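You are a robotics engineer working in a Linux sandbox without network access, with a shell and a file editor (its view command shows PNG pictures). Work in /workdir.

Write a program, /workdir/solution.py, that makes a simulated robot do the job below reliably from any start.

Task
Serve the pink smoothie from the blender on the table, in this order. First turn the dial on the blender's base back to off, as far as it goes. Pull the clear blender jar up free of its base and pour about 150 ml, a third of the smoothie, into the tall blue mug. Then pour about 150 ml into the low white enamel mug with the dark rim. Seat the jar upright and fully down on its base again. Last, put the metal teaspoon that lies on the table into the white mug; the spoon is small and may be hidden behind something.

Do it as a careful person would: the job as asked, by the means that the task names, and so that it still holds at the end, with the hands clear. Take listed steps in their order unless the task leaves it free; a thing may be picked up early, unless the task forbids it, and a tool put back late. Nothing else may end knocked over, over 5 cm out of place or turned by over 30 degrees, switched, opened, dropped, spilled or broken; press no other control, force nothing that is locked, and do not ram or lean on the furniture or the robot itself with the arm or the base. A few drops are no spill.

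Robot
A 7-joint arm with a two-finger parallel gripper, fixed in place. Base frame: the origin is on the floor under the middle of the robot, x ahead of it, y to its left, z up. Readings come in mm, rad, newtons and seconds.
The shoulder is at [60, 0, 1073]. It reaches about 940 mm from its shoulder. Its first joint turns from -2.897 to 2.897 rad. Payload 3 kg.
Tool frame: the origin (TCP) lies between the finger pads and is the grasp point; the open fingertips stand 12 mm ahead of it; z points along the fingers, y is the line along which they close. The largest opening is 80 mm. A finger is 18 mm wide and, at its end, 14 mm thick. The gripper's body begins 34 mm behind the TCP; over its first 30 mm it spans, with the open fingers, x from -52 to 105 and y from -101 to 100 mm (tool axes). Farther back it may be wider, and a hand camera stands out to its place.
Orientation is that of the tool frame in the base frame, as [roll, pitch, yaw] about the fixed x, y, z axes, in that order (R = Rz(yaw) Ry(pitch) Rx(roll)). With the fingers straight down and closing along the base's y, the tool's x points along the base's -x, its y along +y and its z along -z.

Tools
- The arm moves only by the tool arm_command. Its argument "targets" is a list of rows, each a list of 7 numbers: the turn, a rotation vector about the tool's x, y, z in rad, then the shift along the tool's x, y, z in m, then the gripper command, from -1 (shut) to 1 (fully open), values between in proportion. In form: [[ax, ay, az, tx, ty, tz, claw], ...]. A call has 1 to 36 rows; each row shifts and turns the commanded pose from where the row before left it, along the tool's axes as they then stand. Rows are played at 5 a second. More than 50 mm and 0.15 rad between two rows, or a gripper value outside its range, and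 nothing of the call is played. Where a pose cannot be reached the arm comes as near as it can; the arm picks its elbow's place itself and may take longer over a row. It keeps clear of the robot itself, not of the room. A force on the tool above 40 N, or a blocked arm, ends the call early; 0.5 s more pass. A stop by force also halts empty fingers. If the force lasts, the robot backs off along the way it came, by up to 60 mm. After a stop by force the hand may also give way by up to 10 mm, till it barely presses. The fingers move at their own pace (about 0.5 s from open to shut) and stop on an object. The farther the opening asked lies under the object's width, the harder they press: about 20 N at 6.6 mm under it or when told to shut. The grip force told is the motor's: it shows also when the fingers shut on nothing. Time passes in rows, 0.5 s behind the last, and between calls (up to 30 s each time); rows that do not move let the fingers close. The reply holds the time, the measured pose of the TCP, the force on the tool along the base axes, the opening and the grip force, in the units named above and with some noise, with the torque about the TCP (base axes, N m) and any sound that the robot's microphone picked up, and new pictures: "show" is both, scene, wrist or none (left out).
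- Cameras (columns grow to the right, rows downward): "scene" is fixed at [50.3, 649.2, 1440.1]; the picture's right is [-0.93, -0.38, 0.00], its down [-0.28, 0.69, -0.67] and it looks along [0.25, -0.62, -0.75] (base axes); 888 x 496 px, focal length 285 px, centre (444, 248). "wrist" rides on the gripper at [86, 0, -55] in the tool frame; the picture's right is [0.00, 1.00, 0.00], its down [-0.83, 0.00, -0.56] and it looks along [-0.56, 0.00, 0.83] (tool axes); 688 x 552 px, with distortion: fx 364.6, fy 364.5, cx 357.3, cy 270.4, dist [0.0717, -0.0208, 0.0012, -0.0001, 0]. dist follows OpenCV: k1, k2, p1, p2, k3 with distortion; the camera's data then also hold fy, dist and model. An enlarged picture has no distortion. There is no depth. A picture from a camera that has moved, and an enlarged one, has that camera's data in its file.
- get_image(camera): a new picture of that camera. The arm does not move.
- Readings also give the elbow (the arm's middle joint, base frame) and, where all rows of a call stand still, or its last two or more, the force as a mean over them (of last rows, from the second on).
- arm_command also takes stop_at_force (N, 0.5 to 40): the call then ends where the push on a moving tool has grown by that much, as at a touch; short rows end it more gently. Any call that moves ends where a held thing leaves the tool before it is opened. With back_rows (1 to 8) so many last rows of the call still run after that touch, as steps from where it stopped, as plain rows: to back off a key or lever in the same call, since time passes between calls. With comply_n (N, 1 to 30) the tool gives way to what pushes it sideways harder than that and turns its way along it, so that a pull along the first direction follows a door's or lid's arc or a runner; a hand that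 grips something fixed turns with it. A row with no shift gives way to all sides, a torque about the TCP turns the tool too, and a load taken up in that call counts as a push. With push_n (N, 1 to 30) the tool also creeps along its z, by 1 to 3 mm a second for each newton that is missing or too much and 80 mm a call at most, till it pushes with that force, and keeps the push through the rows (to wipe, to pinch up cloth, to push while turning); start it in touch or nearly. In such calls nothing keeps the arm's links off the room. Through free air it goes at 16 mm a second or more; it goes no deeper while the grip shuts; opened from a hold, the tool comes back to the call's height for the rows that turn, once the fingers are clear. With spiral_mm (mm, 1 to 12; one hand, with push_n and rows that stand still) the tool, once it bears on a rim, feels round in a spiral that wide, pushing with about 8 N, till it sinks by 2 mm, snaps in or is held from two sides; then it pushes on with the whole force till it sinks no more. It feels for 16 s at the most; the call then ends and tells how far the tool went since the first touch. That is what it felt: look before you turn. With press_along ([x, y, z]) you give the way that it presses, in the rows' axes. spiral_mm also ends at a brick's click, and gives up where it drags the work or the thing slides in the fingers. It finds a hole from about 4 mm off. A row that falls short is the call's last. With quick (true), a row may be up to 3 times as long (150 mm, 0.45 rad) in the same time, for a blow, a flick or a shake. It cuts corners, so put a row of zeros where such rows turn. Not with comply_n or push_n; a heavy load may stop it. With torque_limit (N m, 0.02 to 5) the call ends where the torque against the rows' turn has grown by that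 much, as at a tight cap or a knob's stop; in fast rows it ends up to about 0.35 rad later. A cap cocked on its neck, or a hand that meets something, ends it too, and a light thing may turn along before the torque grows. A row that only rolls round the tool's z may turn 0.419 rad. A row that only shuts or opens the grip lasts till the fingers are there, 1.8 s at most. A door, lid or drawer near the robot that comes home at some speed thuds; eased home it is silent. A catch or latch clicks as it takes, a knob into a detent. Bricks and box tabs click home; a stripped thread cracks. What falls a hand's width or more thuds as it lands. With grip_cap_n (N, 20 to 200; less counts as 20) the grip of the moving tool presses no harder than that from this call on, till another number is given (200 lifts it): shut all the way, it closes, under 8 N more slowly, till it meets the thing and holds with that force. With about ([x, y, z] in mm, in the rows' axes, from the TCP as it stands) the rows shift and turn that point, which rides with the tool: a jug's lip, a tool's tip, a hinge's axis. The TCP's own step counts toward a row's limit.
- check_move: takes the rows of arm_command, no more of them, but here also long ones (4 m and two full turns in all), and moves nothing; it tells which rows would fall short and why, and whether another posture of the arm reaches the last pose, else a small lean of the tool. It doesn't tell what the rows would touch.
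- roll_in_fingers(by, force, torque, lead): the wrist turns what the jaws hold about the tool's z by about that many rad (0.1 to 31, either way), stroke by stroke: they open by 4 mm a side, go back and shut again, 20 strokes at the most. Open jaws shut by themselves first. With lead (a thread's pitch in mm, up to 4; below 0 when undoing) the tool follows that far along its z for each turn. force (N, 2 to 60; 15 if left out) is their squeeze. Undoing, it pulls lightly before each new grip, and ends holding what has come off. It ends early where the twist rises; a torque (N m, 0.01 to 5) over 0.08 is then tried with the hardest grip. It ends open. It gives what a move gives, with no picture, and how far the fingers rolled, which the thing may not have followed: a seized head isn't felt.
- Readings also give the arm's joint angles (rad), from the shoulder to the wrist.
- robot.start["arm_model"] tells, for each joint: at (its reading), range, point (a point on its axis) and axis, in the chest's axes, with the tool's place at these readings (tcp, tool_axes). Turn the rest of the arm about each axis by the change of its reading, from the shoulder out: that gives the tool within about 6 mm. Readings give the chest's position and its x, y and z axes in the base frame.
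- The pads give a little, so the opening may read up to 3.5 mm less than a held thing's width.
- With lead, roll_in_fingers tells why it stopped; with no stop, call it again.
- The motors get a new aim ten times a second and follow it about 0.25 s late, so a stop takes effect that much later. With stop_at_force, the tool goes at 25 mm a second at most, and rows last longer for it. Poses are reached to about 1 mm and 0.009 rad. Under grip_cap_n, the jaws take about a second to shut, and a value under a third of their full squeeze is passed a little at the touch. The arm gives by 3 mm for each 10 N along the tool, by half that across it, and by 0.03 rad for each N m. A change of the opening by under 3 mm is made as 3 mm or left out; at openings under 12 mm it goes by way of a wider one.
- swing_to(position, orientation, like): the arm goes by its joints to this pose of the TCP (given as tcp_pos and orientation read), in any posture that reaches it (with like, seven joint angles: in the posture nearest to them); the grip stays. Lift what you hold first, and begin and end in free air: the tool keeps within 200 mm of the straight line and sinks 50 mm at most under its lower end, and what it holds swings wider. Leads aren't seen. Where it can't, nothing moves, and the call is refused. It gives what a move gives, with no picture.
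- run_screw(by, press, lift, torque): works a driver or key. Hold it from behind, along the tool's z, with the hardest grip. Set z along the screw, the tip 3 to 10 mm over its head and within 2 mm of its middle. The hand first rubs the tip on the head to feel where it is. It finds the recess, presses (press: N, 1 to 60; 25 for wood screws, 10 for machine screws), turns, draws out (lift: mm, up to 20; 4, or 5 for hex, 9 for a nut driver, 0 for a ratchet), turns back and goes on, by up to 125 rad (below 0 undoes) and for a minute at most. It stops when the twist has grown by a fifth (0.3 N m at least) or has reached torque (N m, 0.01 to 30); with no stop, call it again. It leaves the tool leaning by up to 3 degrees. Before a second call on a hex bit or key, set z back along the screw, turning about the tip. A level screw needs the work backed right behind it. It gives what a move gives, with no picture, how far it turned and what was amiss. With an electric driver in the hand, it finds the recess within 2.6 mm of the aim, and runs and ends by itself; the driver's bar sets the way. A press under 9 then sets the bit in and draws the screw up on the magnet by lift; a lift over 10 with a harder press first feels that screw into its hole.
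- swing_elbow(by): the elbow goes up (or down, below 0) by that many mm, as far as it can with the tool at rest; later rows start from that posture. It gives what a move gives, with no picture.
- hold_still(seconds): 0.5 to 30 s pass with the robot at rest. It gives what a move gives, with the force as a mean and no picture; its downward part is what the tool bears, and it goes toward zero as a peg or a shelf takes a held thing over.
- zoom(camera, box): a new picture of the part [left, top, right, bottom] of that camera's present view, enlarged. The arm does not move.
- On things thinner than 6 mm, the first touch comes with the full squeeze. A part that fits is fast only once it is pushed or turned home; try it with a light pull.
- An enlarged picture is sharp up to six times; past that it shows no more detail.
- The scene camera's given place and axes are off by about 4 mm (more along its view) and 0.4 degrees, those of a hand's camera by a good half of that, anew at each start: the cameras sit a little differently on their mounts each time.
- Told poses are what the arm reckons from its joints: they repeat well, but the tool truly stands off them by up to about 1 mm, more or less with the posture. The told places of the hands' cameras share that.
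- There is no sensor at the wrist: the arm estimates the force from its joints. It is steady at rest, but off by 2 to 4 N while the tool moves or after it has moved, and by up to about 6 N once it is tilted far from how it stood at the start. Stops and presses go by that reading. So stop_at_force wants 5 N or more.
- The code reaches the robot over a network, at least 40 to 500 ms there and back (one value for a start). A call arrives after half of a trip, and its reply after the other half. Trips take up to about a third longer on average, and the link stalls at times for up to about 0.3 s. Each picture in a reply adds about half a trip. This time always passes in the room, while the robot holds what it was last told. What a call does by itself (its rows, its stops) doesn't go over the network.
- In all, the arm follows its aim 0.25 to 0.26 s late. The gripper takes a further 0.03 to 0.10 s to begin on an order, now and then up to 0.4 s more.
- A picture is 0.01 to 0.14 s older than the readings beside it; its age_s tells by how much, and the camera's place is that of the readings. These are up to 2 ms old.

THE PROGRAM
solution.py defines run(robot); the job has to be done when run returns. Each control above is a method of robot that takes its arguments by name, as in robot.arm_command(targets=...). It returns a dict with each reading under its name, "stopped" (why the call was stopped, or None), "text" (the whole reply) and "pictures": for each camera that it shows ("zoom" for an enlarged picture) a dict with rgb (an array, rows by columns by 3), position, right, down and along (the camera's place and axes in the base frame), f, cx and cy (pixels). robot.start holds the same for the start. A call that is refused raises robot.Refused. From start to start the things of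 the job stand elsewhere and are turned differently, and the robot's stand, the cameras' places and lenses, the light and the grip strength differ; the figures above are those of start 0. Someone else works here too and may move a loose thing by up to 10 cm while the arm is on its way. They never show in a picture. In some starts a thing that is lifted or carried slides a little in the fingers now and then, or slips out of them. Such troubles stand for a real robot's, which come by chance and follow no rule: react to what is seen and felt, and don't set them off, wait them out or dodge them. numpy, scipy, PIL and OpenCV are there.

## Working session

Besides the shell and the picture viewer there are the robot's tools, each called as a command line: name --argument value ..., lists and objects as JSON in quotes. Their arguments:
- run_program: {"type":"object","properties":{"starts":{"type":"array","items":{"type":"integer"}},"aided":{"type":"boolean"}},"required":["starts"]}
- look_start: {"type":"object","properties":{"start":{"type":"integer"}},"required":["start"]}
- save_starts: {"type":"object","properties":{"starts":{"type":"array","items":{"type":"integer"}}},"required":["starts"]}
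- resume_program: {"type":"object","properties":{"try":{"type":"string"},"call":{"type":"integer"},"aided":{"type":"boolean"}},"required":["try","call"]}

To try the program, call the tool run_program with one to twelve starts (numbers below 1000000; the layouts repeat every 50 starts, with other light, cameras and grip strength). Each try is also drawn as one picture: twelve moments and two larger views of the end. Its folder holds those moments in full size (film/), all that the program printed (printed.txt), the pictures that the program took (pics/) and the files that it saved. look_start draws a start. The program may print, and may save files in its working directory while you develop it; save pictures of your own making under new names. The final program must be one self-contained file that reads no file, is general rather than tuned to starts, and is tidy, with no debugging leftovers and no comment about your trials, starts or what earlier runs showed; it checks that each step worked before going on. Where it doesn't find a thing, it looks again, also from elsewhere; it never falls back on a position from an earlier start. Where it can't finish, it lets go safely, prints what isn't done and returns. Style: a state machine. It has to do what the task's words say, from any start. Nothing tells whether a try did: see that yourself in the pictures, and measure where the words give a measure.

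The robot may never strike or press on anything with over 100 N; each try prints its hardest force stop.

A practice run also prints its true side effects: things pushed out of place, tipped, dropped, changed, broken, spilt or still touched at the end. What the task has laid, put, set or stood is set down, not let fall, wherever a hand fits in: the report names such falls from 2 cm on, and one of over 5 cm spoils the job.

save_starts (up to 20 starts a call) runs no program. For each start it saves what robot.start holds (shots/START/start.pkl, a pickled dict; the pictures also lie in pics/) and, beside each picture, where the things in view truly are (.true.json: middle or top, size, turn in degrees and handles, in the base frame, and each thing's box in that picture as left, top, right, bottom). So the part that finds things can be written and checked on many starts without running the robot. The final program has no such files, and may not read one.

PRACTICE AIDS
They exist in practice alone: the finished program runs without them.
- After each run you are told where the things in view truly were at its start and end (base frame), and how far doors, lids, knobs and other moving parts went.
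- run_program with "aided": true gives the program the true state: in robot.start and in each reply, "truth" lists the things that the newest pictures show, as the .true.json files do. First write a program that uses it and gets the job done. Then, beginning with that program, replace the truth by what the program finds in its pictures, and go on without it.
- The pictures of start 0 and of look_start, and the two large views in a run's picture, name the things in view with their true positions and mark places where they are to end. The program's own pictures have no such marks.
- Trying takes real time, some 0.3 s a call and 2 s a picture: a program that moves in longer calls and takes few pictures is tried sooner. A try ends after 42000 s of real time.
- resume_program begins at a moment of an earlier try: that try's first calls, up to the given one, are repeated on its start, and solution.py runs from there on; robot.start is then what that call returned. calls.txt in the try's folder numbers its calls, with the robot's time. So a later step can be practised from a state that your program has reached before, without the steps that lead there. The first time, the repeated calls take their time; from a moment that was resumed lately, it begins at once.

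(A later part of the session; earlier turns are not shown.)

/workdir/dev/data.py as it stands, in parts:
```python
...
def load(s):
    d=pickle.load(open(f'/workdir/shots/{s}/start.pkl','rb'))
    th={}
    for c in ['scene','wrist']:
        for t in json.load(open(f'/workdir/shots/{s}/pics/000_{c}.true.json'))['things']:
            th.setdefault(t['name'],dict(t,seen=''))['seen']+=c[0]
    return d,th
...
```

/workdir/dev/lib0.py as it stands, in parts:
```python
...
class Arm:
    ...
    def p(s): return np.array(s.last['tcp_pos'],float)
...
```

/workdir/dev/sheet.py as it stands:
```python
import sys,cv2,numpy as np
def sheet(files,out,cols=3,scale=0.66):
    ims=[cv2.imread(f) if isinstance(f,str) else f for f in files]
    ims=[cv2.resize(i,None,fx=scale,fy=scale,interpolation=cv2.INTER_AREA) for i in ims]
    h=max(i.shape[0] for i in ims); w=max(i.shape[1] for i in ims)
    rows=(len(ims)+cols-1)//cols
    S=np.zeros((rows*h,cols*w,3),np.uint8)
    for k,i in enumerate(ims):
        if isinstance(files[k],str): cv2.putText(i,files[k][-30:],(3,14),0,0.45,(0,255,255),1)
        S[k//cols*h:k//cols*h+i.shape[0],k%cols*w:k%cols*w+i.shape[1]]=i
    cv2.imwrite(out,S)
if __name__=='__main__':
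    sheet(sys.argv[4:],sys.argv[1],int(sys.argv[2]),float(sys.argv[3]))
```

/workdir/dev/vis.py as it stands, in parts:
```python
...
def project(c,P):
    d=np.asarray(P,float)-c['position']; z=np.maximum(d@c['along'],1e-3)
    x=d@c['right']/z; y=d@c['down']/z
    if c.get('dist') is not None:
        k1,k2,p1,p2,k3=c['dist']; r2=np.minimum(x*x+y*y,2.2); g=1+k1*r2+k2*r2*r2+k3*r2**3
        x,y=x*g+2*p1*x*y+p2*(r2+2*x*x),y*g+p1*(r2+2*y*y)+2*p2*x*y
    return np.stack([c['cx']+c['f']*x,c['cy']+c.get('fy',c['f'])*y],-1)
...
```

```bash
cd /workdir; for s in 0 50 150 300; do echo == $s; cat runs/016_start$s/log.txt | grep -v swing | cut -c1-190; done
```

```text
== 0
shut 20.6 tilt 0.0 [ 31.8   0.2   0.2 127.8   0. ] o [-0. -0. -0.] e 0.4 F [-4.3, -0.5, -0.2] 16.0 19.9
lifted 27.3 tilt 27.3 [ 42.2  22.1  25.5 134.8  -1.2] o [34. 41. 74.] e 9.4 F [-3.1, 0.9, -10.8] 16.0 19.9
over blue 33.1 tilt 67.5 [ 56.2 -21.5  -0.1 127.4   8.2] o [-347.  -40.   38.] e 0.5 F [-2.7, -0.4, -10.1] 16.0 19.8
blue ready 36.3 tilt 64.9 [ 58.  -21.5  -0.6 127.4   9. ] o [-322.  -33.   -8.] e 0.2 F [-4.2, 0.1, -8.5] 15.7 19.8
blue flow 40.1 tilt 72.1 [ 58.1 -21.2  -0.3 127.4   9. ] o [-319.  -34.   14.] e 0.3 F [-2.8, -0.7, -9.0] 15.7 20.2
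blue end 43.4 tilt 74.3 [ 57.9 -21.1  -0.2 127.8   9. ] o [-321.  -36.   22.] e 0.5 F [-2.0, 1.0, -8.7] 15.7 19.9
blue end 45.9 tilt 74.3 [ 57.4 -20.8  -0.2 127.6   8.7] o [-321.  -35.   22.] e 0.4 F [-3.2, 0.1, -7.7] 15.7 20.3
blue back 48.7 tilt 66.4 [ 57.5 -19.9   0.4 127.7   8.4] o [-317.  -33.    5.] e 0.4 F [-3.5, -1.0, -7.3] 15.7 19.6
over white 53.5 tilt 60.9 [ 58.2 -21.1   0.2 127.1   8.8] o [-413.  138.   69.] e 0.4 F [-3.5, -2.5, -8.0] 15.7 19.8
white ready 56.3 tilt 68.1 [ 58.2 -20.6   0.4 127.6   8.6] o [-414.  136.  -32.] e 0.4 F [-2.8, -1.9, -8.1] 15.7 19.5
white flow 59.8 tilt 72.9 [ 53.7 -21.6  -0.  128.2   8.8] o [-406.  132.  -20.] e 0.4 F [-2.8, -0.7, -8.2] 15.7 19.8
white end 63.0 tilt 70.4 [ 45.3 -22.    0.4 130.    9.4] o [-395.  132.  -21.] e 0.4 F [-2.3, -1.0, -8.4] 15.7 19.8
white end 65.7 tilt 72.1 [ 38.3 -22.9   0.3 131.1   9.5] o [-398.  131.  -17.] e 0.4 F [-4.1, -0.2, -7.9] 15.7 20.4
white end 68.1 tilt 71.4 [ 31.3 -23.    1.1 132.4   9.5] o [-398.  133.  -18.] e 0.5 F [-1.2, 0.0, -8.1] 15.7 20.1
white back 71.0 tilt 66.2 [ 25.9 -24.2   0.3 133.5   9.5] o [-404.  131.  -30.] e 0.4 F [-1.7, -1.7, -8.1] 15.7 20.1
above seat 77.1 tilt 59.8 [ 59.6 -22.1  -1.5 127.1  10.6] o [-39.  97.  81.] e 0.3 F [-3.2, 0.3, -7.9] 15.7 19.8
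seated 85.1 tilt 1.1 [ 43.9 -14.9   4.1 130.   11.6] o [-1.  0.  1.] e 0.3 F [-4.8, 0.4, -0.3] 15.7 19.9
{'name': 'blender jar', 'centre': [473.0, 499.0, 1006.0], 'size': [177.0, 148.0, 223.0], 'yaw': 9.0, 'tilt': 0, 'foot_top_z': [895.0, 1118.0], 'handles': [[390.0, 539.0, 1022.0]]}
== 50
shut 19.2 tilt 0.0 [ 32.   -0.2  -0.1 128.   -0.8] o [-0. -0. -0.] e 0.4 F [1.9, -0.4, -1.9] 15.8 40.2
lifted 25.9 tilt 21.4 [ 48.7 -15.9 -13.2 130.2  -1. ] o [-11. -24.  63.] e 4.4 F [2.4, -1.5, -12.7] 16.0 40.0
over blue 30.9 tilt 51.4 [ 49.2   0.4  -0.1 128.4  -1.2] o [-289.  -30.   28.] e 0.4 F [5.0, 0.1, -11.4] 16.0 40.1
blue ready 33.5 tilt 62.9 [ 49.3   0.4   0.  128.3  -1.3] o [-319.  -37.   -9.] e 0.3 F [3.5, -0.9, -11.3] 16.0 39.5
blue flow 37.3 tilt 72.0 [ 49.    0.1  -0.3 128.4  -1.4] o [-321.  -36.   12.] e 0.4 F [3.0, 0.0, -11.4] 16.0 40.7
blue end 40.5 tilt 74.2 [ 49.4   0.3   0.1 127.9  -1.3] o [-320.  -33.   21.] e 0.3 F [2.9, 0.0, -10.0] 16.0 39.4
blue end 42.9 tilt 73.9 [ 49.2   0.    0.1 128.3  -1.6] o [-320.  -35.   21.] e 0.5 F [3.9, 0.5, -10.5] 16.0 40.0
blue back 45.7 tilt 66.3 [ 49.3   0.3  -0.1 128.4  -0.8] o [-319.  -34.    3.] e 0.3 F [5.9, -1.0, -9.4] 16.0 39.8
over white 50.2 tilt 60.3 [ 49.5   1.8   1.4 128.1  -1.5] o [-411.  139.   69.] e 0.5 F [3.4, -0.6, -12.1] 16.0 39.9
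white ready 53.0 tilt 67.6 [ 49.3   1.2   1.  127.8  -1.6] o [-414.  135.  -34.] e 0.4 F [2.2, -1.6, -9.6] 16.0 40.1
white flow 56.4 tilt 75.9 [ 49.3   0.2  -0.1 127.9  -1.4] o [-414.  134.  -16.] e 0.4 F [2.6, -2.2, -10.4] 16.0 40.3
white end 59.6 tilt 78.3 [ 49.3   1.5   0.7 127.9  -1.5] o [-415.  137.   -8.] e 0.6 F [0.9, -1.5, -9.6] 16.0 40.2
white end 62.0 tilt 77.7 [ 49.1   0.9   0.4 128.2  -1. ] o [-413.  136.   -9.] e 0.3 F [3.0, -1.6, -10.3] 16.0 40.2
white back 64.8 tilt 70.1 [ 49.   -0.4  -0.5 128.4  -1.3] o [-416.  134.  -26.] e 0.3 F [2.5, -0.3, -9.1] 16.0 40.3
above seat 70.8 tilt 22.2 [ 49.5  -2.3  -2.2 128.4  -1.2] o [-15. -27.  62.] e 0.4 F [1.3, 0.0, -9.5] 16.0 40.0
seated 78.2 tilt 1.5 [ 33.5  -0.1  -2.8 127.3  -1.3] o [-5. -2.  1.] e 0.5 F [3.1, 2.8, 0.7] 15.8 40.3
{'name': 'blender jar', 'centre': [475.0, 499.0, 1006.0], 'size': [177.0, 148.0, 223.0], 'yaw': 6.0, 'tilt': 0, 'foot_top_z': [895.0, 1118.0], 'handles': [[395.0, 543.0, 1022.0]]}
== 150
shut 10.5 tilt 0.0 [ 32.4  -0.3   0.2 124.7  -1.6] o [-1. -0. -0.] e 0.4 F [2.2, -1.3, -1.8] 15.8 22.1
lifted 17.6 tilt 21.8 [ 53.5  -1.   -0.5 125.5  -0.6] o [-6.  1. 63.] e 0.3 F [2.6, -3.3, -13.2] 16.1 22.0
over blue 22.6 tilt 50.0 [ 53.6   0.1   0.6 125.1  -0.7] o [-306.  -43.   25.] e 0.2 F [2.5, -2.4, -12.2] 16.1 21.8
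blue ready 25.3 tilt 63.2 [ 53.8  -0.2  -0.  124.9  -0.6] o [-320.  -38.   -9.] e 0.4 F [1.3, -0.9, -9.1] 16.1 22.2
blue flow 29.4 tilt 72.4 [ 53.6   0.9   1.  124.5  -0.4] o [-317.  -33.   14.] e 0.5 F [0.7, -0.8, -10.2] 16.1 21.9
blue end 32.8 tilt 74.4 [ 53.5  -0.4   0.1 124.8  -0.4] o [-322.  -36.   23.] e 0.5 F [0.6, -2.1, -9.8] 16.1 22.4
blue end 35.5 tilt 74.9 [ 53.7   1.    1.1 125.1  -0.4] o [-319.  -32.   23.] e 0.5 F [0.8, -2.9, -8.2] 16.1 22.5
blue back 38.5 tilt 66.3 [ 53.5   1.3   1.2 124.8  -0.4] o [-319.  -36.    5.] e 0.3 F [3.2, 0.8, -8.1] 16.1 22.2
over white 43.5 tilt 60.1 [ 53.7  -0.5   0.  125.4  -0.3] o [-411.  135.   68.] e 0.1 F [1.2, -3.4, -10.4] 16.1 22.0
white ready 46.5 tilt 68.2 [ 53.5   0.5   0.6 124.7  -0.1] o [-413.  136.  -32.] e 0.5 F [2.0, 0.7, -9.1] 16.1 22.4
white flow 50.2 tilt 75.6 [ 53.4   0.3   0.5 125.1  -0.2] o [-415.  136.  -17.] e 0.4 F [1.2, -1.4, -8.7] 16.1 21.9
white end 53.7 tilt 78.3 [ 53.4  -0.2   0.2 124.9  -0.2] o [-415.  136.   -8.] e 0.3 F [1.0, -1.0, -6.4] 16.1 22.1
white end 56.4 tilt 78.3 [ 53.6   0.7   0.9 125.1  -0.4] o [-414.  138.   -8.] e 0.3 F [1.0, -0.8, -7.0] 16.1 22.2
white back 59.4 tilt 70.1 [ 53.4   0.3   0.6 125.5  -0. ] o [-415.  136.  -26.] e 0.3 F [0.5, -0.8, -6.3] 16.1 22.2
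above seat 65.5 tilt 21.9 [ 53.6  -1.   -0.3 125.3  -0.7] o [-8. -1. 64.] e 0.4 F [1.6, -0.5, -7.5] 16.1 22.2
seated 73.3 tilt 1.0 [ 32.3  -2.2  -0.7 124.8  -1.1] o [-2.  2.  0.] e 0.3 F [0.1, -0.5, -1.6] 15.8 21.9
{'name': 'blender jar', 'centre': [475.0, 500.0, 1006.0], 'size': [177.0, 148.0, 223.0], 'yaw': 9.0, 'tilt': 0, 'foot_top_z': [895.0, 1118.0], 'handles': [[393.0, 540.0, 1022.0]]}
== 300
shut 10.4 tilt 0.0 [ 32.   -0.3  -0.  124.9  -1.4] o [-1.  0. -0.] e 0.4 F [-1.7, -0.6, 0.2] 16.0 40.7
lifted 17.2 tilt 21.5 [ 53.2  -0.9  -0.7 125.3  -0.9] o [-6.  1. 64.] e 0.5 F [0.6, -2.6, -12.0] 16.0 41.2
over blue 22.0 tilt 50.2 [ 53.5   0.7   0.5 125.3  -0.7] o [-307.  -45.   24.] e 0.2 F [-1.8, -1.0, -10.4] 16.0 40.6
blue ready 24.4 tilt 62.9 [ 53.6   1.8   1.  124.8  -0.6] o [-318.  -36.   -9.] e 0.3 F [-0.6, -0.3, -8.3] 16.0 40.9
blue flow 28.6 tilt 73.4 [ 53.3  -0.3  -0.4 125.2  -0.9] o [-322.  -37.   18.] e 0.4 F [0.4, -0.9, -8.1] 16.0 40.7
blue end 32.0 tilt 75.3 [ 53.4   0.3   0.3 125.4  -0.7] o [-318.  -33.   26.] e 0.4 F [-0.8, -0.4, -8.0] 16.0 41.4
blue end 34.4 tilt 75.8 [ 53.6   1.3   0.7 125.4  -0.7] o [-321.  -34.   27.] e 0.4 F [0.3, -0.2, -8.1] 16.0 41.5
blue back 37.3 tilt 67.6 [ 53.3   1.6   1.2 125.3  -0.7] o [-319.  -34.    9.] e 0.4 F [-0.8, 0.3, -8.5] 16.0 40.8
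over white 41.9 tilt 60.1 [ 53.5   1.8   0.9 125.   -0.6] o [-411.  135.   68.] e 0.1 F [0.3, -1.7, -8.3] 16.0 41.0
white ready 44.7 tilt 69.2 [ 53.5   0.6   0.2 125.   -0.9] o [-415.  134.  -28.] e 0.5 F [-0.2, -0.8, -6.4] 16.0 40.5
white flow 48.1 tilt 77.4 [ 53.2  -0.2  -0.4 125.4  -0.9] o [-414.  135.  -10.] e 0.4 F [-0.8, 0.6, -7.9] 16.0 41.4
white end 51.3 tilt 79.8 [ 53.4   1.4   0.8 125.1  -0.4] o [-413.  139.   -1.] e 0.4 F [-0.1, 0.4, -7.2] 16.0 41.2
white end 53.8 tilt 79.1 [ 53.3  -0.3  -0.6 125.1  -0.6] o [-412.  132.   -3.] e 0.3 F [0.1, 0.8, -6.4] 16.0 41.4
white back 56.6 tilt 71.3 [ 53.3   0.2  -0.3 125.7  -0.7] o [-415.  137.  -20.] e 0.4 F [0.8, -0.1, -5.6] 16.0 40.5
above seat 62.4 tilt 22.1 [ 53.6  -1.6  -1.5 125.2  -0.6] o [-7. -2. 62.] e 0.4 F [0.6, -2.6, -5.9] 16.0 40.5
seated 69.5 tilt 1.1 [ 33.3   0.9  -0.9 124.4  -0.6] o [-4.  0.  1.] e 0.3 F [0.5, -0.9, 2.8] 16.0 40.9
{'name': 'blender jar', 'centre': [473.0, 499.0, 1006.0], 'size': [177.0, 148.0, 223.0], 'yaw': 7.0, 'tilt': 0, 'foot_top_z': [895.0, 1118.0], 'handles': [[392.0, 542.0, 1022.0]]}
```

```bash
cd /workdir; mkdir -p tmp; cat > dev/rec.py <<'E'
import pickle,cv2,numpy as np
from sheet import sheet
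def recs(s): return pickle.load(open(f'/workdir/keep/016_{s}.pkl','rb'))
def lab(p,t):
    im=p['rgb'][:,:,::-1].copy(); cv2.putText(im,t,(5,30),0,1,(0,255,255),2); return im
E
cd dev; python3 -c "
from rec import *
ims=[]
for s in (0,50):
    ims+=[lab(p,f'{s} {t}') for t,p,_ in recs(s) if t.startswith('empty')]
for s in (50,150,300):
    ims+=[lab(p,f'{s} {t}') for t,p,_ in recs(s) if t.startswith('full')]
print(ims[0].shape)
sheet(ims,'../tmp/a.jpg',4,0.5)
r=recs(150); print({k:v for k,v in r[0][1].items() if k!='rgb'}); print({k:v for k,v in r[1][1].items() if k!='rgb'})
"
```

```text
(548, 688, 3)
{'position': array([ 247.9,  597. , 1163.4]), 'right': array([-3.754e-01, -9.269e-01,  1.000e-04]), 'down': array([-0.5219,  0.2114, -0.8264]), 'along': array([ 0.766 , -0.3103, -0.5631]), 'f': 1047.2, 'cx': 347.5, 'cy': 184.7, 'age_s': 0.027}
{'position': array([ 307. ,  573.9, 1060.6]), 'right': array([-0.3805, -0.9248,  0.0034]), 'down': array([-0.0303,  0.0088, -0.9995]), 'along': array([ 0.9243, -0.3804, -0.0315]), 'f': 364.6, 'cx': 357.3, 'cy': 270.4, 'fy': 364.5, 'dist': array([ 0.0717, -0.0208,  0.0012, -0.0001,  0.    ]), 'model': 'radial', 'age_s': 0.021}
```

View /workdir/tmp/a.jpg

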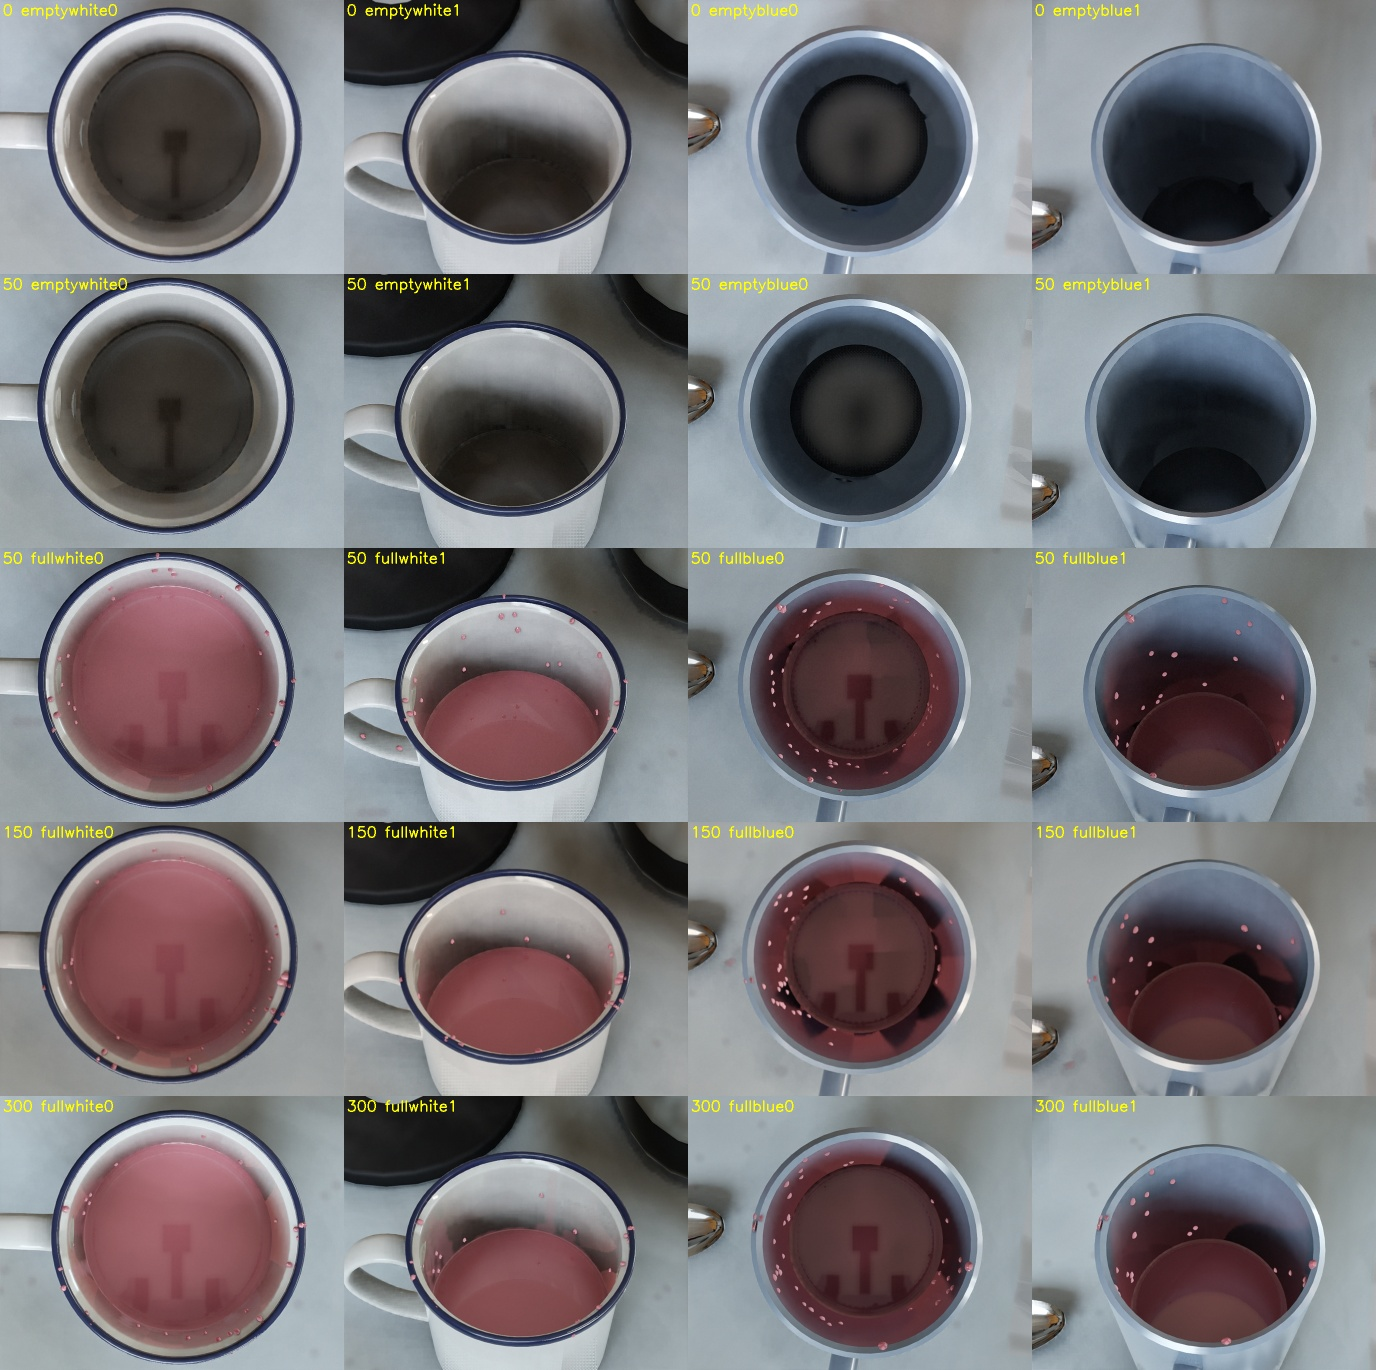

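```bash
cd /workdir/dev; cat > m1.py <<'E'
from rec import *; from vis import *
from scipy.ndimage import map_coordinates,gaussian_filter
from scipy.optimize import minimize
A=np.linspace(0,2*np.pi,120,endpoint=False); C=np.c_[np.cos(A),np.sin(A),0*A]
def samp(im,u): return np.stack([map_coordinates(im[...,k],[u[...,1]-.5,u[...,0]-.5],order=1,mode='nearest') for k in range(3)],-1)
def edge(c,x,y,z,r,vis=None):
    P=np.array([x,y,z]); a=samp(c['s'],project(c,P+C*(r-.4))); b=samp(c['s'],project(c,P+C*(r+.4)))
    e=np.linalg.norm(a-b,axis=-1)
    if vis is not None:
        Q=P+C*r; E=c['position']; t=(vis[2]-Q[:,2])/(E[2]-Q[:,2]); X=Q+(E-Q)*t[:,None]; m=np.linalg.norm(X[:,:2]-vis[:2],axis=1)<vis[3]; 
        return np.sqrt(e[m]).mean() if m.sum()>10 else 0
    return np.sqrt(e).mean()
for s,tag in [(0,'empty'),(50,'empty'),(50,'full'),(150,'full'),(300,'full'),(350,'full'),(0,'full')]:
  D={t:p for t,p,_ in recs(s)}
  for n,ax,top,r0 in (('white',(321,636),840,42),('blue',(344,291),885,36)):
    cs=[D[tag+n+k] for k in '01']
    for c in cs: c['s']=gaussian_filter(c['rgb'].astype(float),(1,1,0))
    best=None
    for dx in (-4,0,4):
      for dy in (-4,0,4):
        for dr in (-2,0,2):
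          r=minimize(lambda v:-sum(edge(c,*v) for c in cs),[ax[0]+dx,ax[1]+dy,top,r0+dr],method='Nelder-Mead',options=dict(initial_simplex=np.array([ax[0]+dx,ax[1]+dy,top,r0+dr])+np.vstack([np.zeros(4),np.eye(4)*1.5]),xatol=.05,fatol=.01))
          if best is None or r.fun<best.fun: best=r
    x,y,z,r=best.x
    # liquid / bottom
    zs=np.arange(760,top-15,.5); rs=np.arange(20,42,.25)
    g=np.array([[edge(cs[0],x,y,zz,rr,(x,y,top,r0-2))*edge(cs[1],x,y,zz,rr,(x,y,top,r0-2)) for rr in rs] for zz in zs])
    i,j=np.unravel_index(g.argmax(),g.shape)
    print(s,tag,n,'rim',best.x.round(1),'inner',zs[i],rs[j],g.max().round(1))
    for k,c in enumerate(cs):
        im=c['rgb'][:,:,::-1].copy()
        for P in (np.array([x,y,z])+C*r,np.array([x,y,zs[i]])+C*rs[j]):
            for u in project(c,P)[::2]: cv2.circle(im,(int(u[0]),int(u[1])),2,(0,255,0),-1)
        cv2.imwrite(f'../tmp/m_{s}{tag}{n}{k}.png',im)
E
time python3 m1.py; python3 sheet.py ../tmp/a.jpg 4 0.45 ../tmp/m_0empty* ../tmp/m_50full* ../tmp/m_150full*  ../tmp/m_300full*
```

```text
0 empty white rim [322.9 636.9 835.5  43.3] inner 817.0 34.0 14.1
0 empty blue rim [343.2 290.6 885.2  38. ] inner 764.0 34.0 23.4
50 empty white rim [323.2 638.1 839.4  41.6] inner 824.5 41.25 17.6
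50 empty blue rim [344.5 293.  886.3  38.2] inner 766.5 34.0 23.4
50 full white rim [323.1 638.1 838.7  41.7] inner 792.0 39.5 22.9
50 full blue rim [344.5 293.1 886.3  38.2] inner 798.5 34.75 28.2
150 full white rim [323.4 637.  838.7  41.9] inner 789.5 40.0 20.2
150 full blue rim [345.  291.9 884.5  36.3] inner 804.0 34.75 32.6
300 full white rim [320.2 634.3 836.6  41.7] inner 789.0 39.25 23.5
300 full blue rim [341.1 289.5 886.1  37.8] inner 811.5 34.5 31.7
350 full white rim [321.  636.7 837.6  41.1] inner 794.0 39.0 29.2
350 full blue rim [342.  291.9 886.3  37.5] inner 805.5 34.25 30.1
0 full white rim [331.5 633.6 837.5  41.6] inner 771.0 38.25 27.4
0 full blue rim [343.4 290.6 885.4  38. ] inner 801.5 34.5 38.9
real	1m18.506s
user	1m18.119s
sys	0m0.280s
```

View /workdir/tmp/a.jpg

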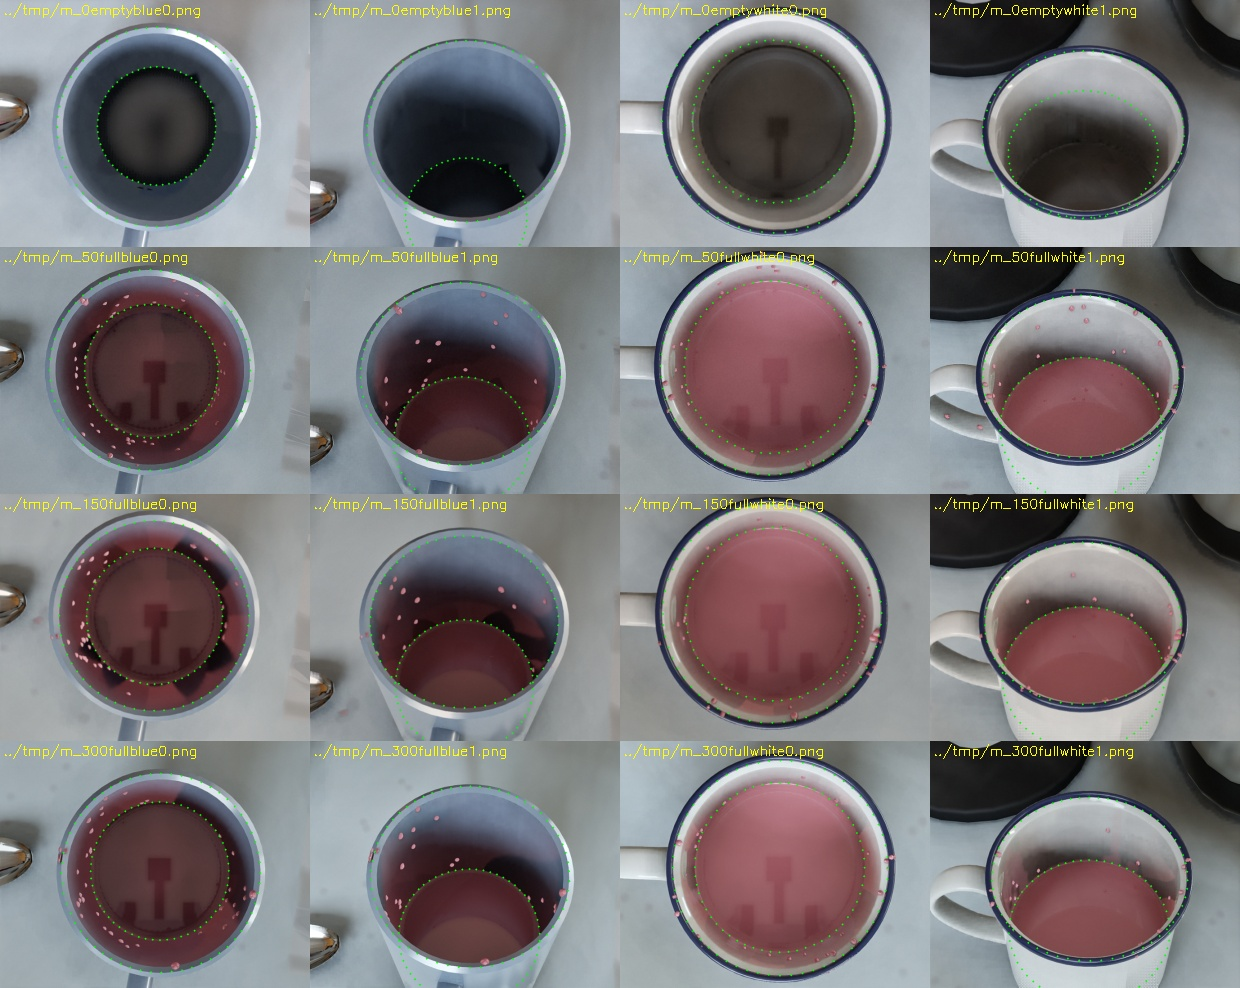

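```bash
cd /workdir/dev
python3 -c "
from rec import *
r=recs(150); keep=['level0','shut','lifted','over blue','blue ready','blue end','blue back','over white','white end','above seat','seated','level1']
D={t:p for t,p,_ in r}
sheet([lab(D[t],t) for t in keep],'../tmp/a.jpg',3,0.75)
"
```

```text
(no output)
```

View /workdir/tmp/a.jpg

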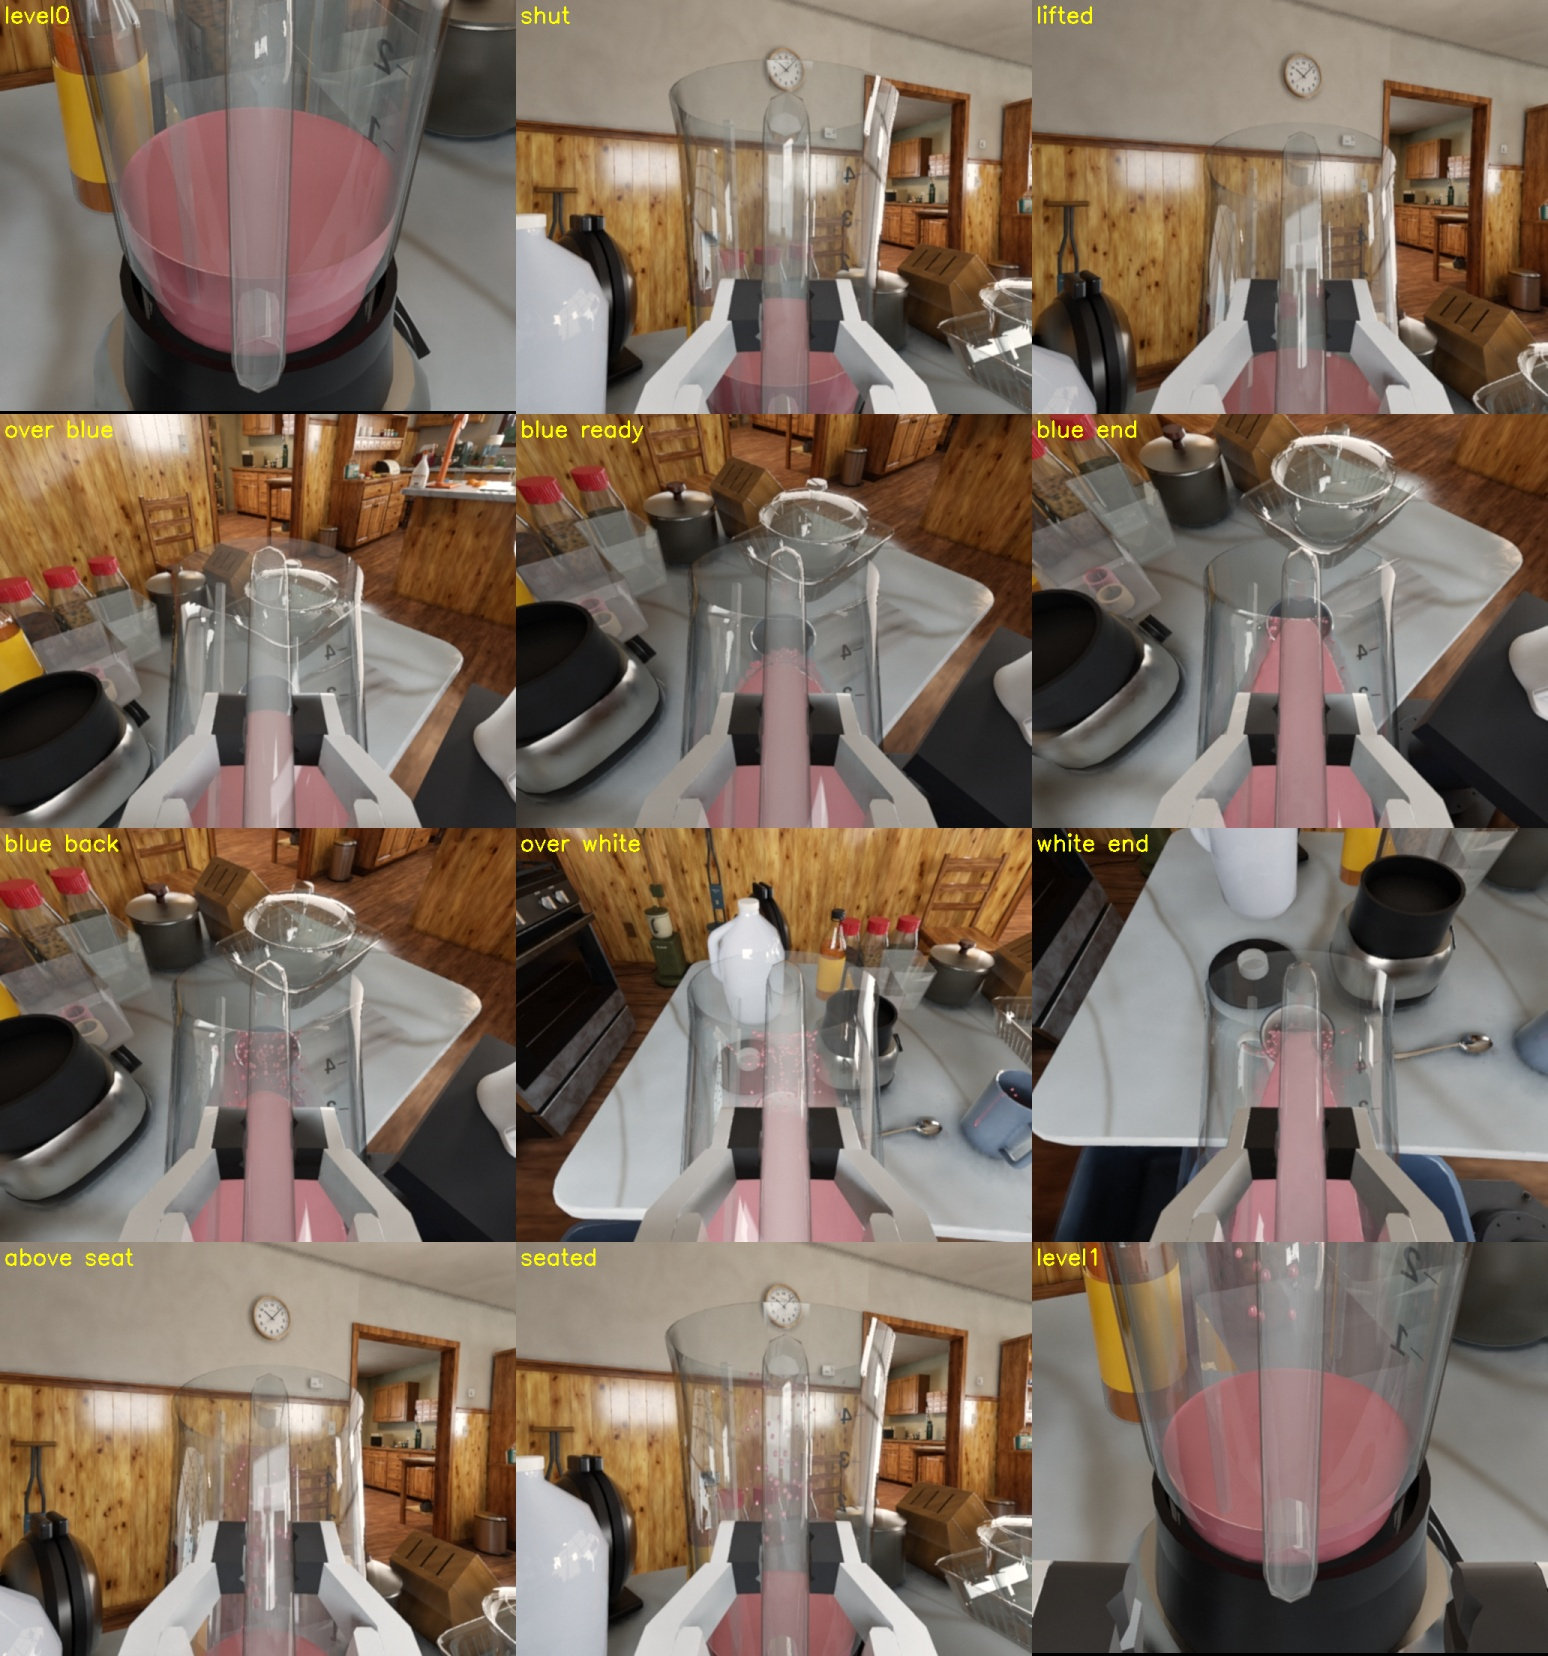

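```bash
cd /workdir; cat runs/016_start200/log.txt | cut -c1-220; tail -20 runs/016_start200/printed.txt | cut -c1-400; echo; cat runs/016_start200/calls.txt | cut -c1-200; echo ======; grep -v swing runs/015_start200/printed.txt | cut -c1-200 | head -60; cat dev/e11.py
```

```text
  swing 2.2 qerr 0.233
  swing 4.4 qerr 0.021
shut 11.6 tilt 0.0 [ 32.1   0.6   0.1 127.6  -2.3] o [-2. -0. -0.] e 0.5 F [0.4, 1.1, 2.9] 15.8 43.2
STOP stopped in row 8: the held thing left the tool; the commanded pose is now the measured one
lifted 18.9 tilt 28.6 [ 60.1  -7.3  -0.7 146.3  28.4] o [-19.   2.  25.] e 0.6 F [-0.5, 0.3, 5.5] 0.0 33.0

1 2.2 s swing_to
2 4.4 s swing_to
3 4.7 s get_image
4 5.1 s zoom
5 7.0 s arm_command
6 9.2 s arm_command
7 10.6 s arm_command
8 11.6 s arm_command
9 15.6 s arm_command
10 17.9 s arm_command
11 18.9 s arm_command
======
== psi 0 z0 0
shut tilt 0.2 [ 2.800e+01  1.000e-01  0.000e+00  1.709e+02 -3.500e+00] o [-1. -0.  0.] e 0.7 F [-0.1, 1.0, 6.1] 15.8 43.2
lifted tilt 9.0 [ 37.   -1.7  -1.8 171.3  -3.2] o [  6.  -3. 108.] e 0.5 F [1.4, -1.1, -6.0] 16.0 43.2
36 tilt 42.3 [ 3.46e+01  1.00e-01  3.00e-01  1.71e+02 -2.40e+00] o [-98.  41. 127.] e 0.3 F [1.5, 0.2, -7.1] 16.0 43.5
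46 tilt 52.2 [ 3.430e+01  1.000e-01  8.000e-01  1.716e+02 -3.100e+00] o [-128.   56.  136.] e 0.4 F [2.7, 1.7, -7.0] 16.0 43.3
52 tilt 58.2 [ 3.410e+01 -1.000e-01  1.000e-01  1.717e+02 -2.700e+00] o [-146.   62.  145.] e 0.3 F [0.9, 1.2, -7.2] 16.0 43.2
back tilt 15.1 [ 43.3  -2.   -2.5 176.4   6.8] o [-6. -2. 93.] e 0.5 F [1.6, 1.6, -5.5] 15.8 43.1
seated tilt 2.1 [ 34.9  -1.6  -1.3 177.8   6.2] o [ 1. -3.  1.] e 0.3 F [-0.6, 2.4, 6.4] 15.8 42.8
== psi 0 z0 3
shut tilt 0.1 [ 2.790e+01 -2.000e-01  1.000e-01  1.696e+02  6.000e-01] o [ 1. -0. -0.] e 0.4 F [0.9, -0.2, 4.0] 16.0 43.0
STOP stopped in row 4: the held thing left the tool; the commanded pose is now the measured one
lifted tilt 0.0 [ 2.810e+01 -5.800e+00  1.000e-01  2.798e+02 -3.700e+01] o [-3.  1. -0.] e 0.4 F [1.0, 0.9, 4.6] 0.0 33.2
36 tilt 0.0 [-7.800e+00 -6.100e+00  3.000e-01  3.081e+02 -3.720e+01] o [-3.  1. -0.] e 0.4 F [2.5, 1.7, 2.5] 0.0 33.0
46 tilt 0.0 [-1.780e+01 -5.600e+00 -1.000e-01  3.074e+02 -3.720e+01] o [-3.  1. -0.] e 0.5 F [2.3, 0.7, 2.6] 0.0 33.1
52 tilt 0.0 [-2.380e+01 -5.700e+00  3.000e-01  3.068e+02 -3.680e+01] o [-3.  1. -0.] e 0.5 F [1.6, 1.3, 2.8] 0.0 32.9
back tilt 0.0 [ 2.790e+01 -5.700e+00 -1.000e-01  2.808e+02 -3.680e+01] o [-3.  1. -0.] e 0.4 F [-0.5, 0.7, 3.0] 0.0 32.8
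seated tilt 0.0 [ 15.5 -11.4  -0.  280.8  -2.3] o [-3.  1. -0.] e 0.4 F [1.6, 0.2, 3.2] 0.0 33.0
== psi 35 z0 3
shut tilt 0.1 [ 2.810e+01  3.480e+01 -1.000e-01  1.703e+02 -3.400e+00] o [-3.  0. -0.] e 0.4 F [-1.0, 2.8, 5.6] 16.0 43.9
lifted tilt 8.9 [ 37.6  33.5  -1.7 169.4  -0.6] o [  6.  -1. 109.] e 0.4 F [0.3, -0.3, -5.2] 16.2 43.0
36 tilt 43.0 [ 35.6  33.9  -0.7 169.3  -1.6] o [-103.   36.  128.] e 0.3 F [-0.3, 0.6, -5.8] 16.2 43.0
46 tilt 53.9 [ 34.5  34.5   0.2 169.2  -2.4] o [-137.   46.  138.] e 0.5 F [1.0, 1.1, -7.2] 16.2 42.5
52 tilt 53.8 [ 28.1  33.4  -1.6 169.8   1. ] o [-133.   55.  136.] e 0.4 F [1.8, 2.2, -7.9] 16.2 43.3
back tilt 9.2 [ 37.9  35.   -2.1 169.6   0.6] o [  5.  -7. 108.] e 0.7 F [-0.4, 0.4, -5.3] 16.2 43.1
seated tilt 2.1 [ 29.5  33.4  -0.4 169.    0.7] o [-4. -3.  2.] e 0.3 F [-1.3, -1.7, 7.9] 16.2 42.8
def run(robot):
    robot=Timed(robot,1500)
    try: job(robot)
    except TimeoutError as e: print(e)
def job(robot):
    a=Arm2(robot); B,h,b,w,a.cyl=true_world(a.truth); S=B+UP*135
    G,R=tool_at(S,jar_frame(-22,0),grip_pose(30,0,170))
    q,_=a.K.solve(np.array([[1.6,0.85,-0.3,1.73,-1.6,1.9,-0.73]]),G+h*100+UP*30,frame(-h,UP))
    a.travel(None,None,q[0])
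    def jar(tag,hold,rows=1,say=True):
        a.grip((a.claw+1)*40,rows,show='wrist'); j=a.truth['blender jar']; l=a.last
        J0=a.R@hold[1].T; o,J,e=true_jar(j,a.p-J0@hold[0],J0); t=np.degrees(np.arccos(J[2,2]))
        if say: print(tag,'tilt %.1f'%t,in_hand(o,J,a.p,a.R),'o',(o-S).round(),'e %.1f'%e,'F',l['wrist_force'],l['grip_width'],l['finger_force'],flush=True)
        return o,J,t
    for psi,z0 in ((0,0),(0,3),(35,3)):
        print('== psi',psi,'z0',z0)
        j=a.truth['blender jar']; az=j['yaw']-30; zg=170
        hold=lambda rel:grip_pose(rel,psi,zg,z0)
        G,R=tool_at(S,jar_frame(az,0),hold(28)); back=-unit(R[:,2]*[1,1,0])
        a.go(G+back*50,R,step=20,claw=0); a.go(G,R,step=10,hold=1); a.grip(0,2); jar('shut',hold(28))
        arc=[tool_at(*pivot_pose(S,az,t),hold(28+t)) for t in (4,8,12)]
        a.path(arc,step=5); a.go(a.p+UP*35,step=6); a.go(a.p+UP*60,step=15); o,J,t=jar('lifted',hold(40)); top=(a.p,a.R)
        if t>25: return
        ax=jar_frame(az,0)[:,1]
        for d in (36,46,52):
            a.go(top[0]+UP*30,rot(ax,np.radians(d))@top[1],turn=.1 if d<40 else .03); o,J,t=jar(d,hold(40),2)
        a.go(*top,turn=.06); o,J,t=jar('back',hold(40))
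        H=((a.p-o)@J,J.T@a.R); rel,ps,_,z,_=in_hand(o,J,a.p,a.R)
        o2,J2=pivot_pose(S,az,12)
        a.go(*tool_at(o2+UP*35+h*3,J2,H),step=15); a.go(*tool_at(o2+UP*2+h*3,J2,H),step=10,stop_at_force=15)
        a.path([tool_at(*pivot_pose(S,az,t),grip_pose(rel-12+t,ps,z,z0)) for t in (8,4,0)],step=5,stop_at_force=20)
        o,J,t=jar('seated',hold(28))
        if t>3: return
        a.grip(40,2); a.go(a.p+back*50,step=20,show='wrist')
```

View /workdir/runs/016_start200/film.png

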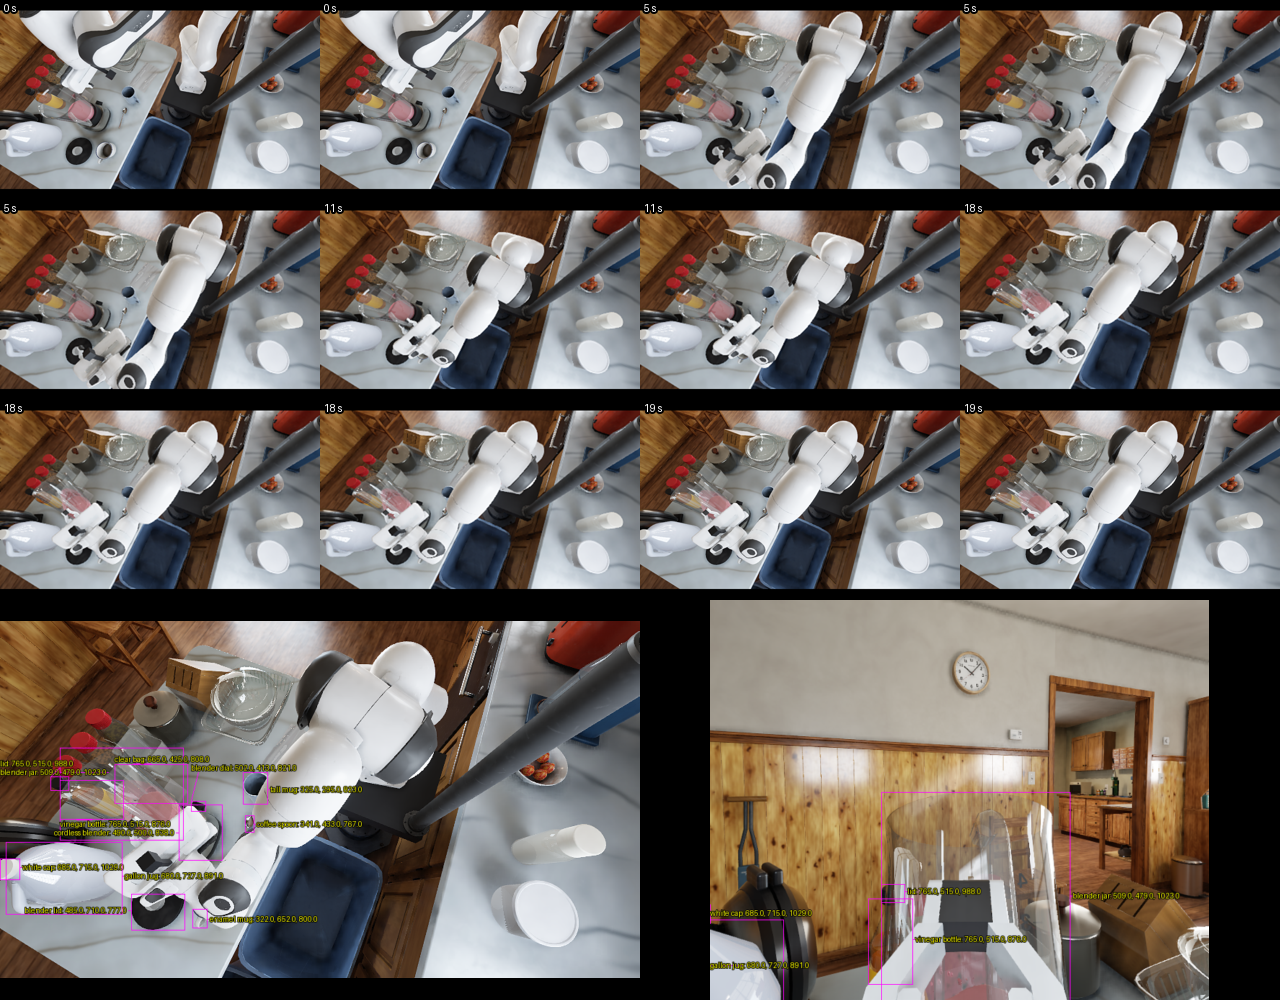

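```bash
cd /workdir/dev; python3 -c "
from rec import *
ims=[]
for s,tags in ((150,['lifted','over blue','white ready']),(300,['lifted','over blue','over white']),(100,['lifted','over blue','white ready'])):
    D={t:p for t,p,_ in recs(s)}
    for t in tags: ims.append(cv2.resize(D[t]['rgb'][140:440,200:520,::-1],None,fx=1.6,fy=1.6,interpolation=cv2.INTER_CUBIC))
sheet(ims,'../tmp/a.jpg',3,1)
"
```

```text
(no output)
```

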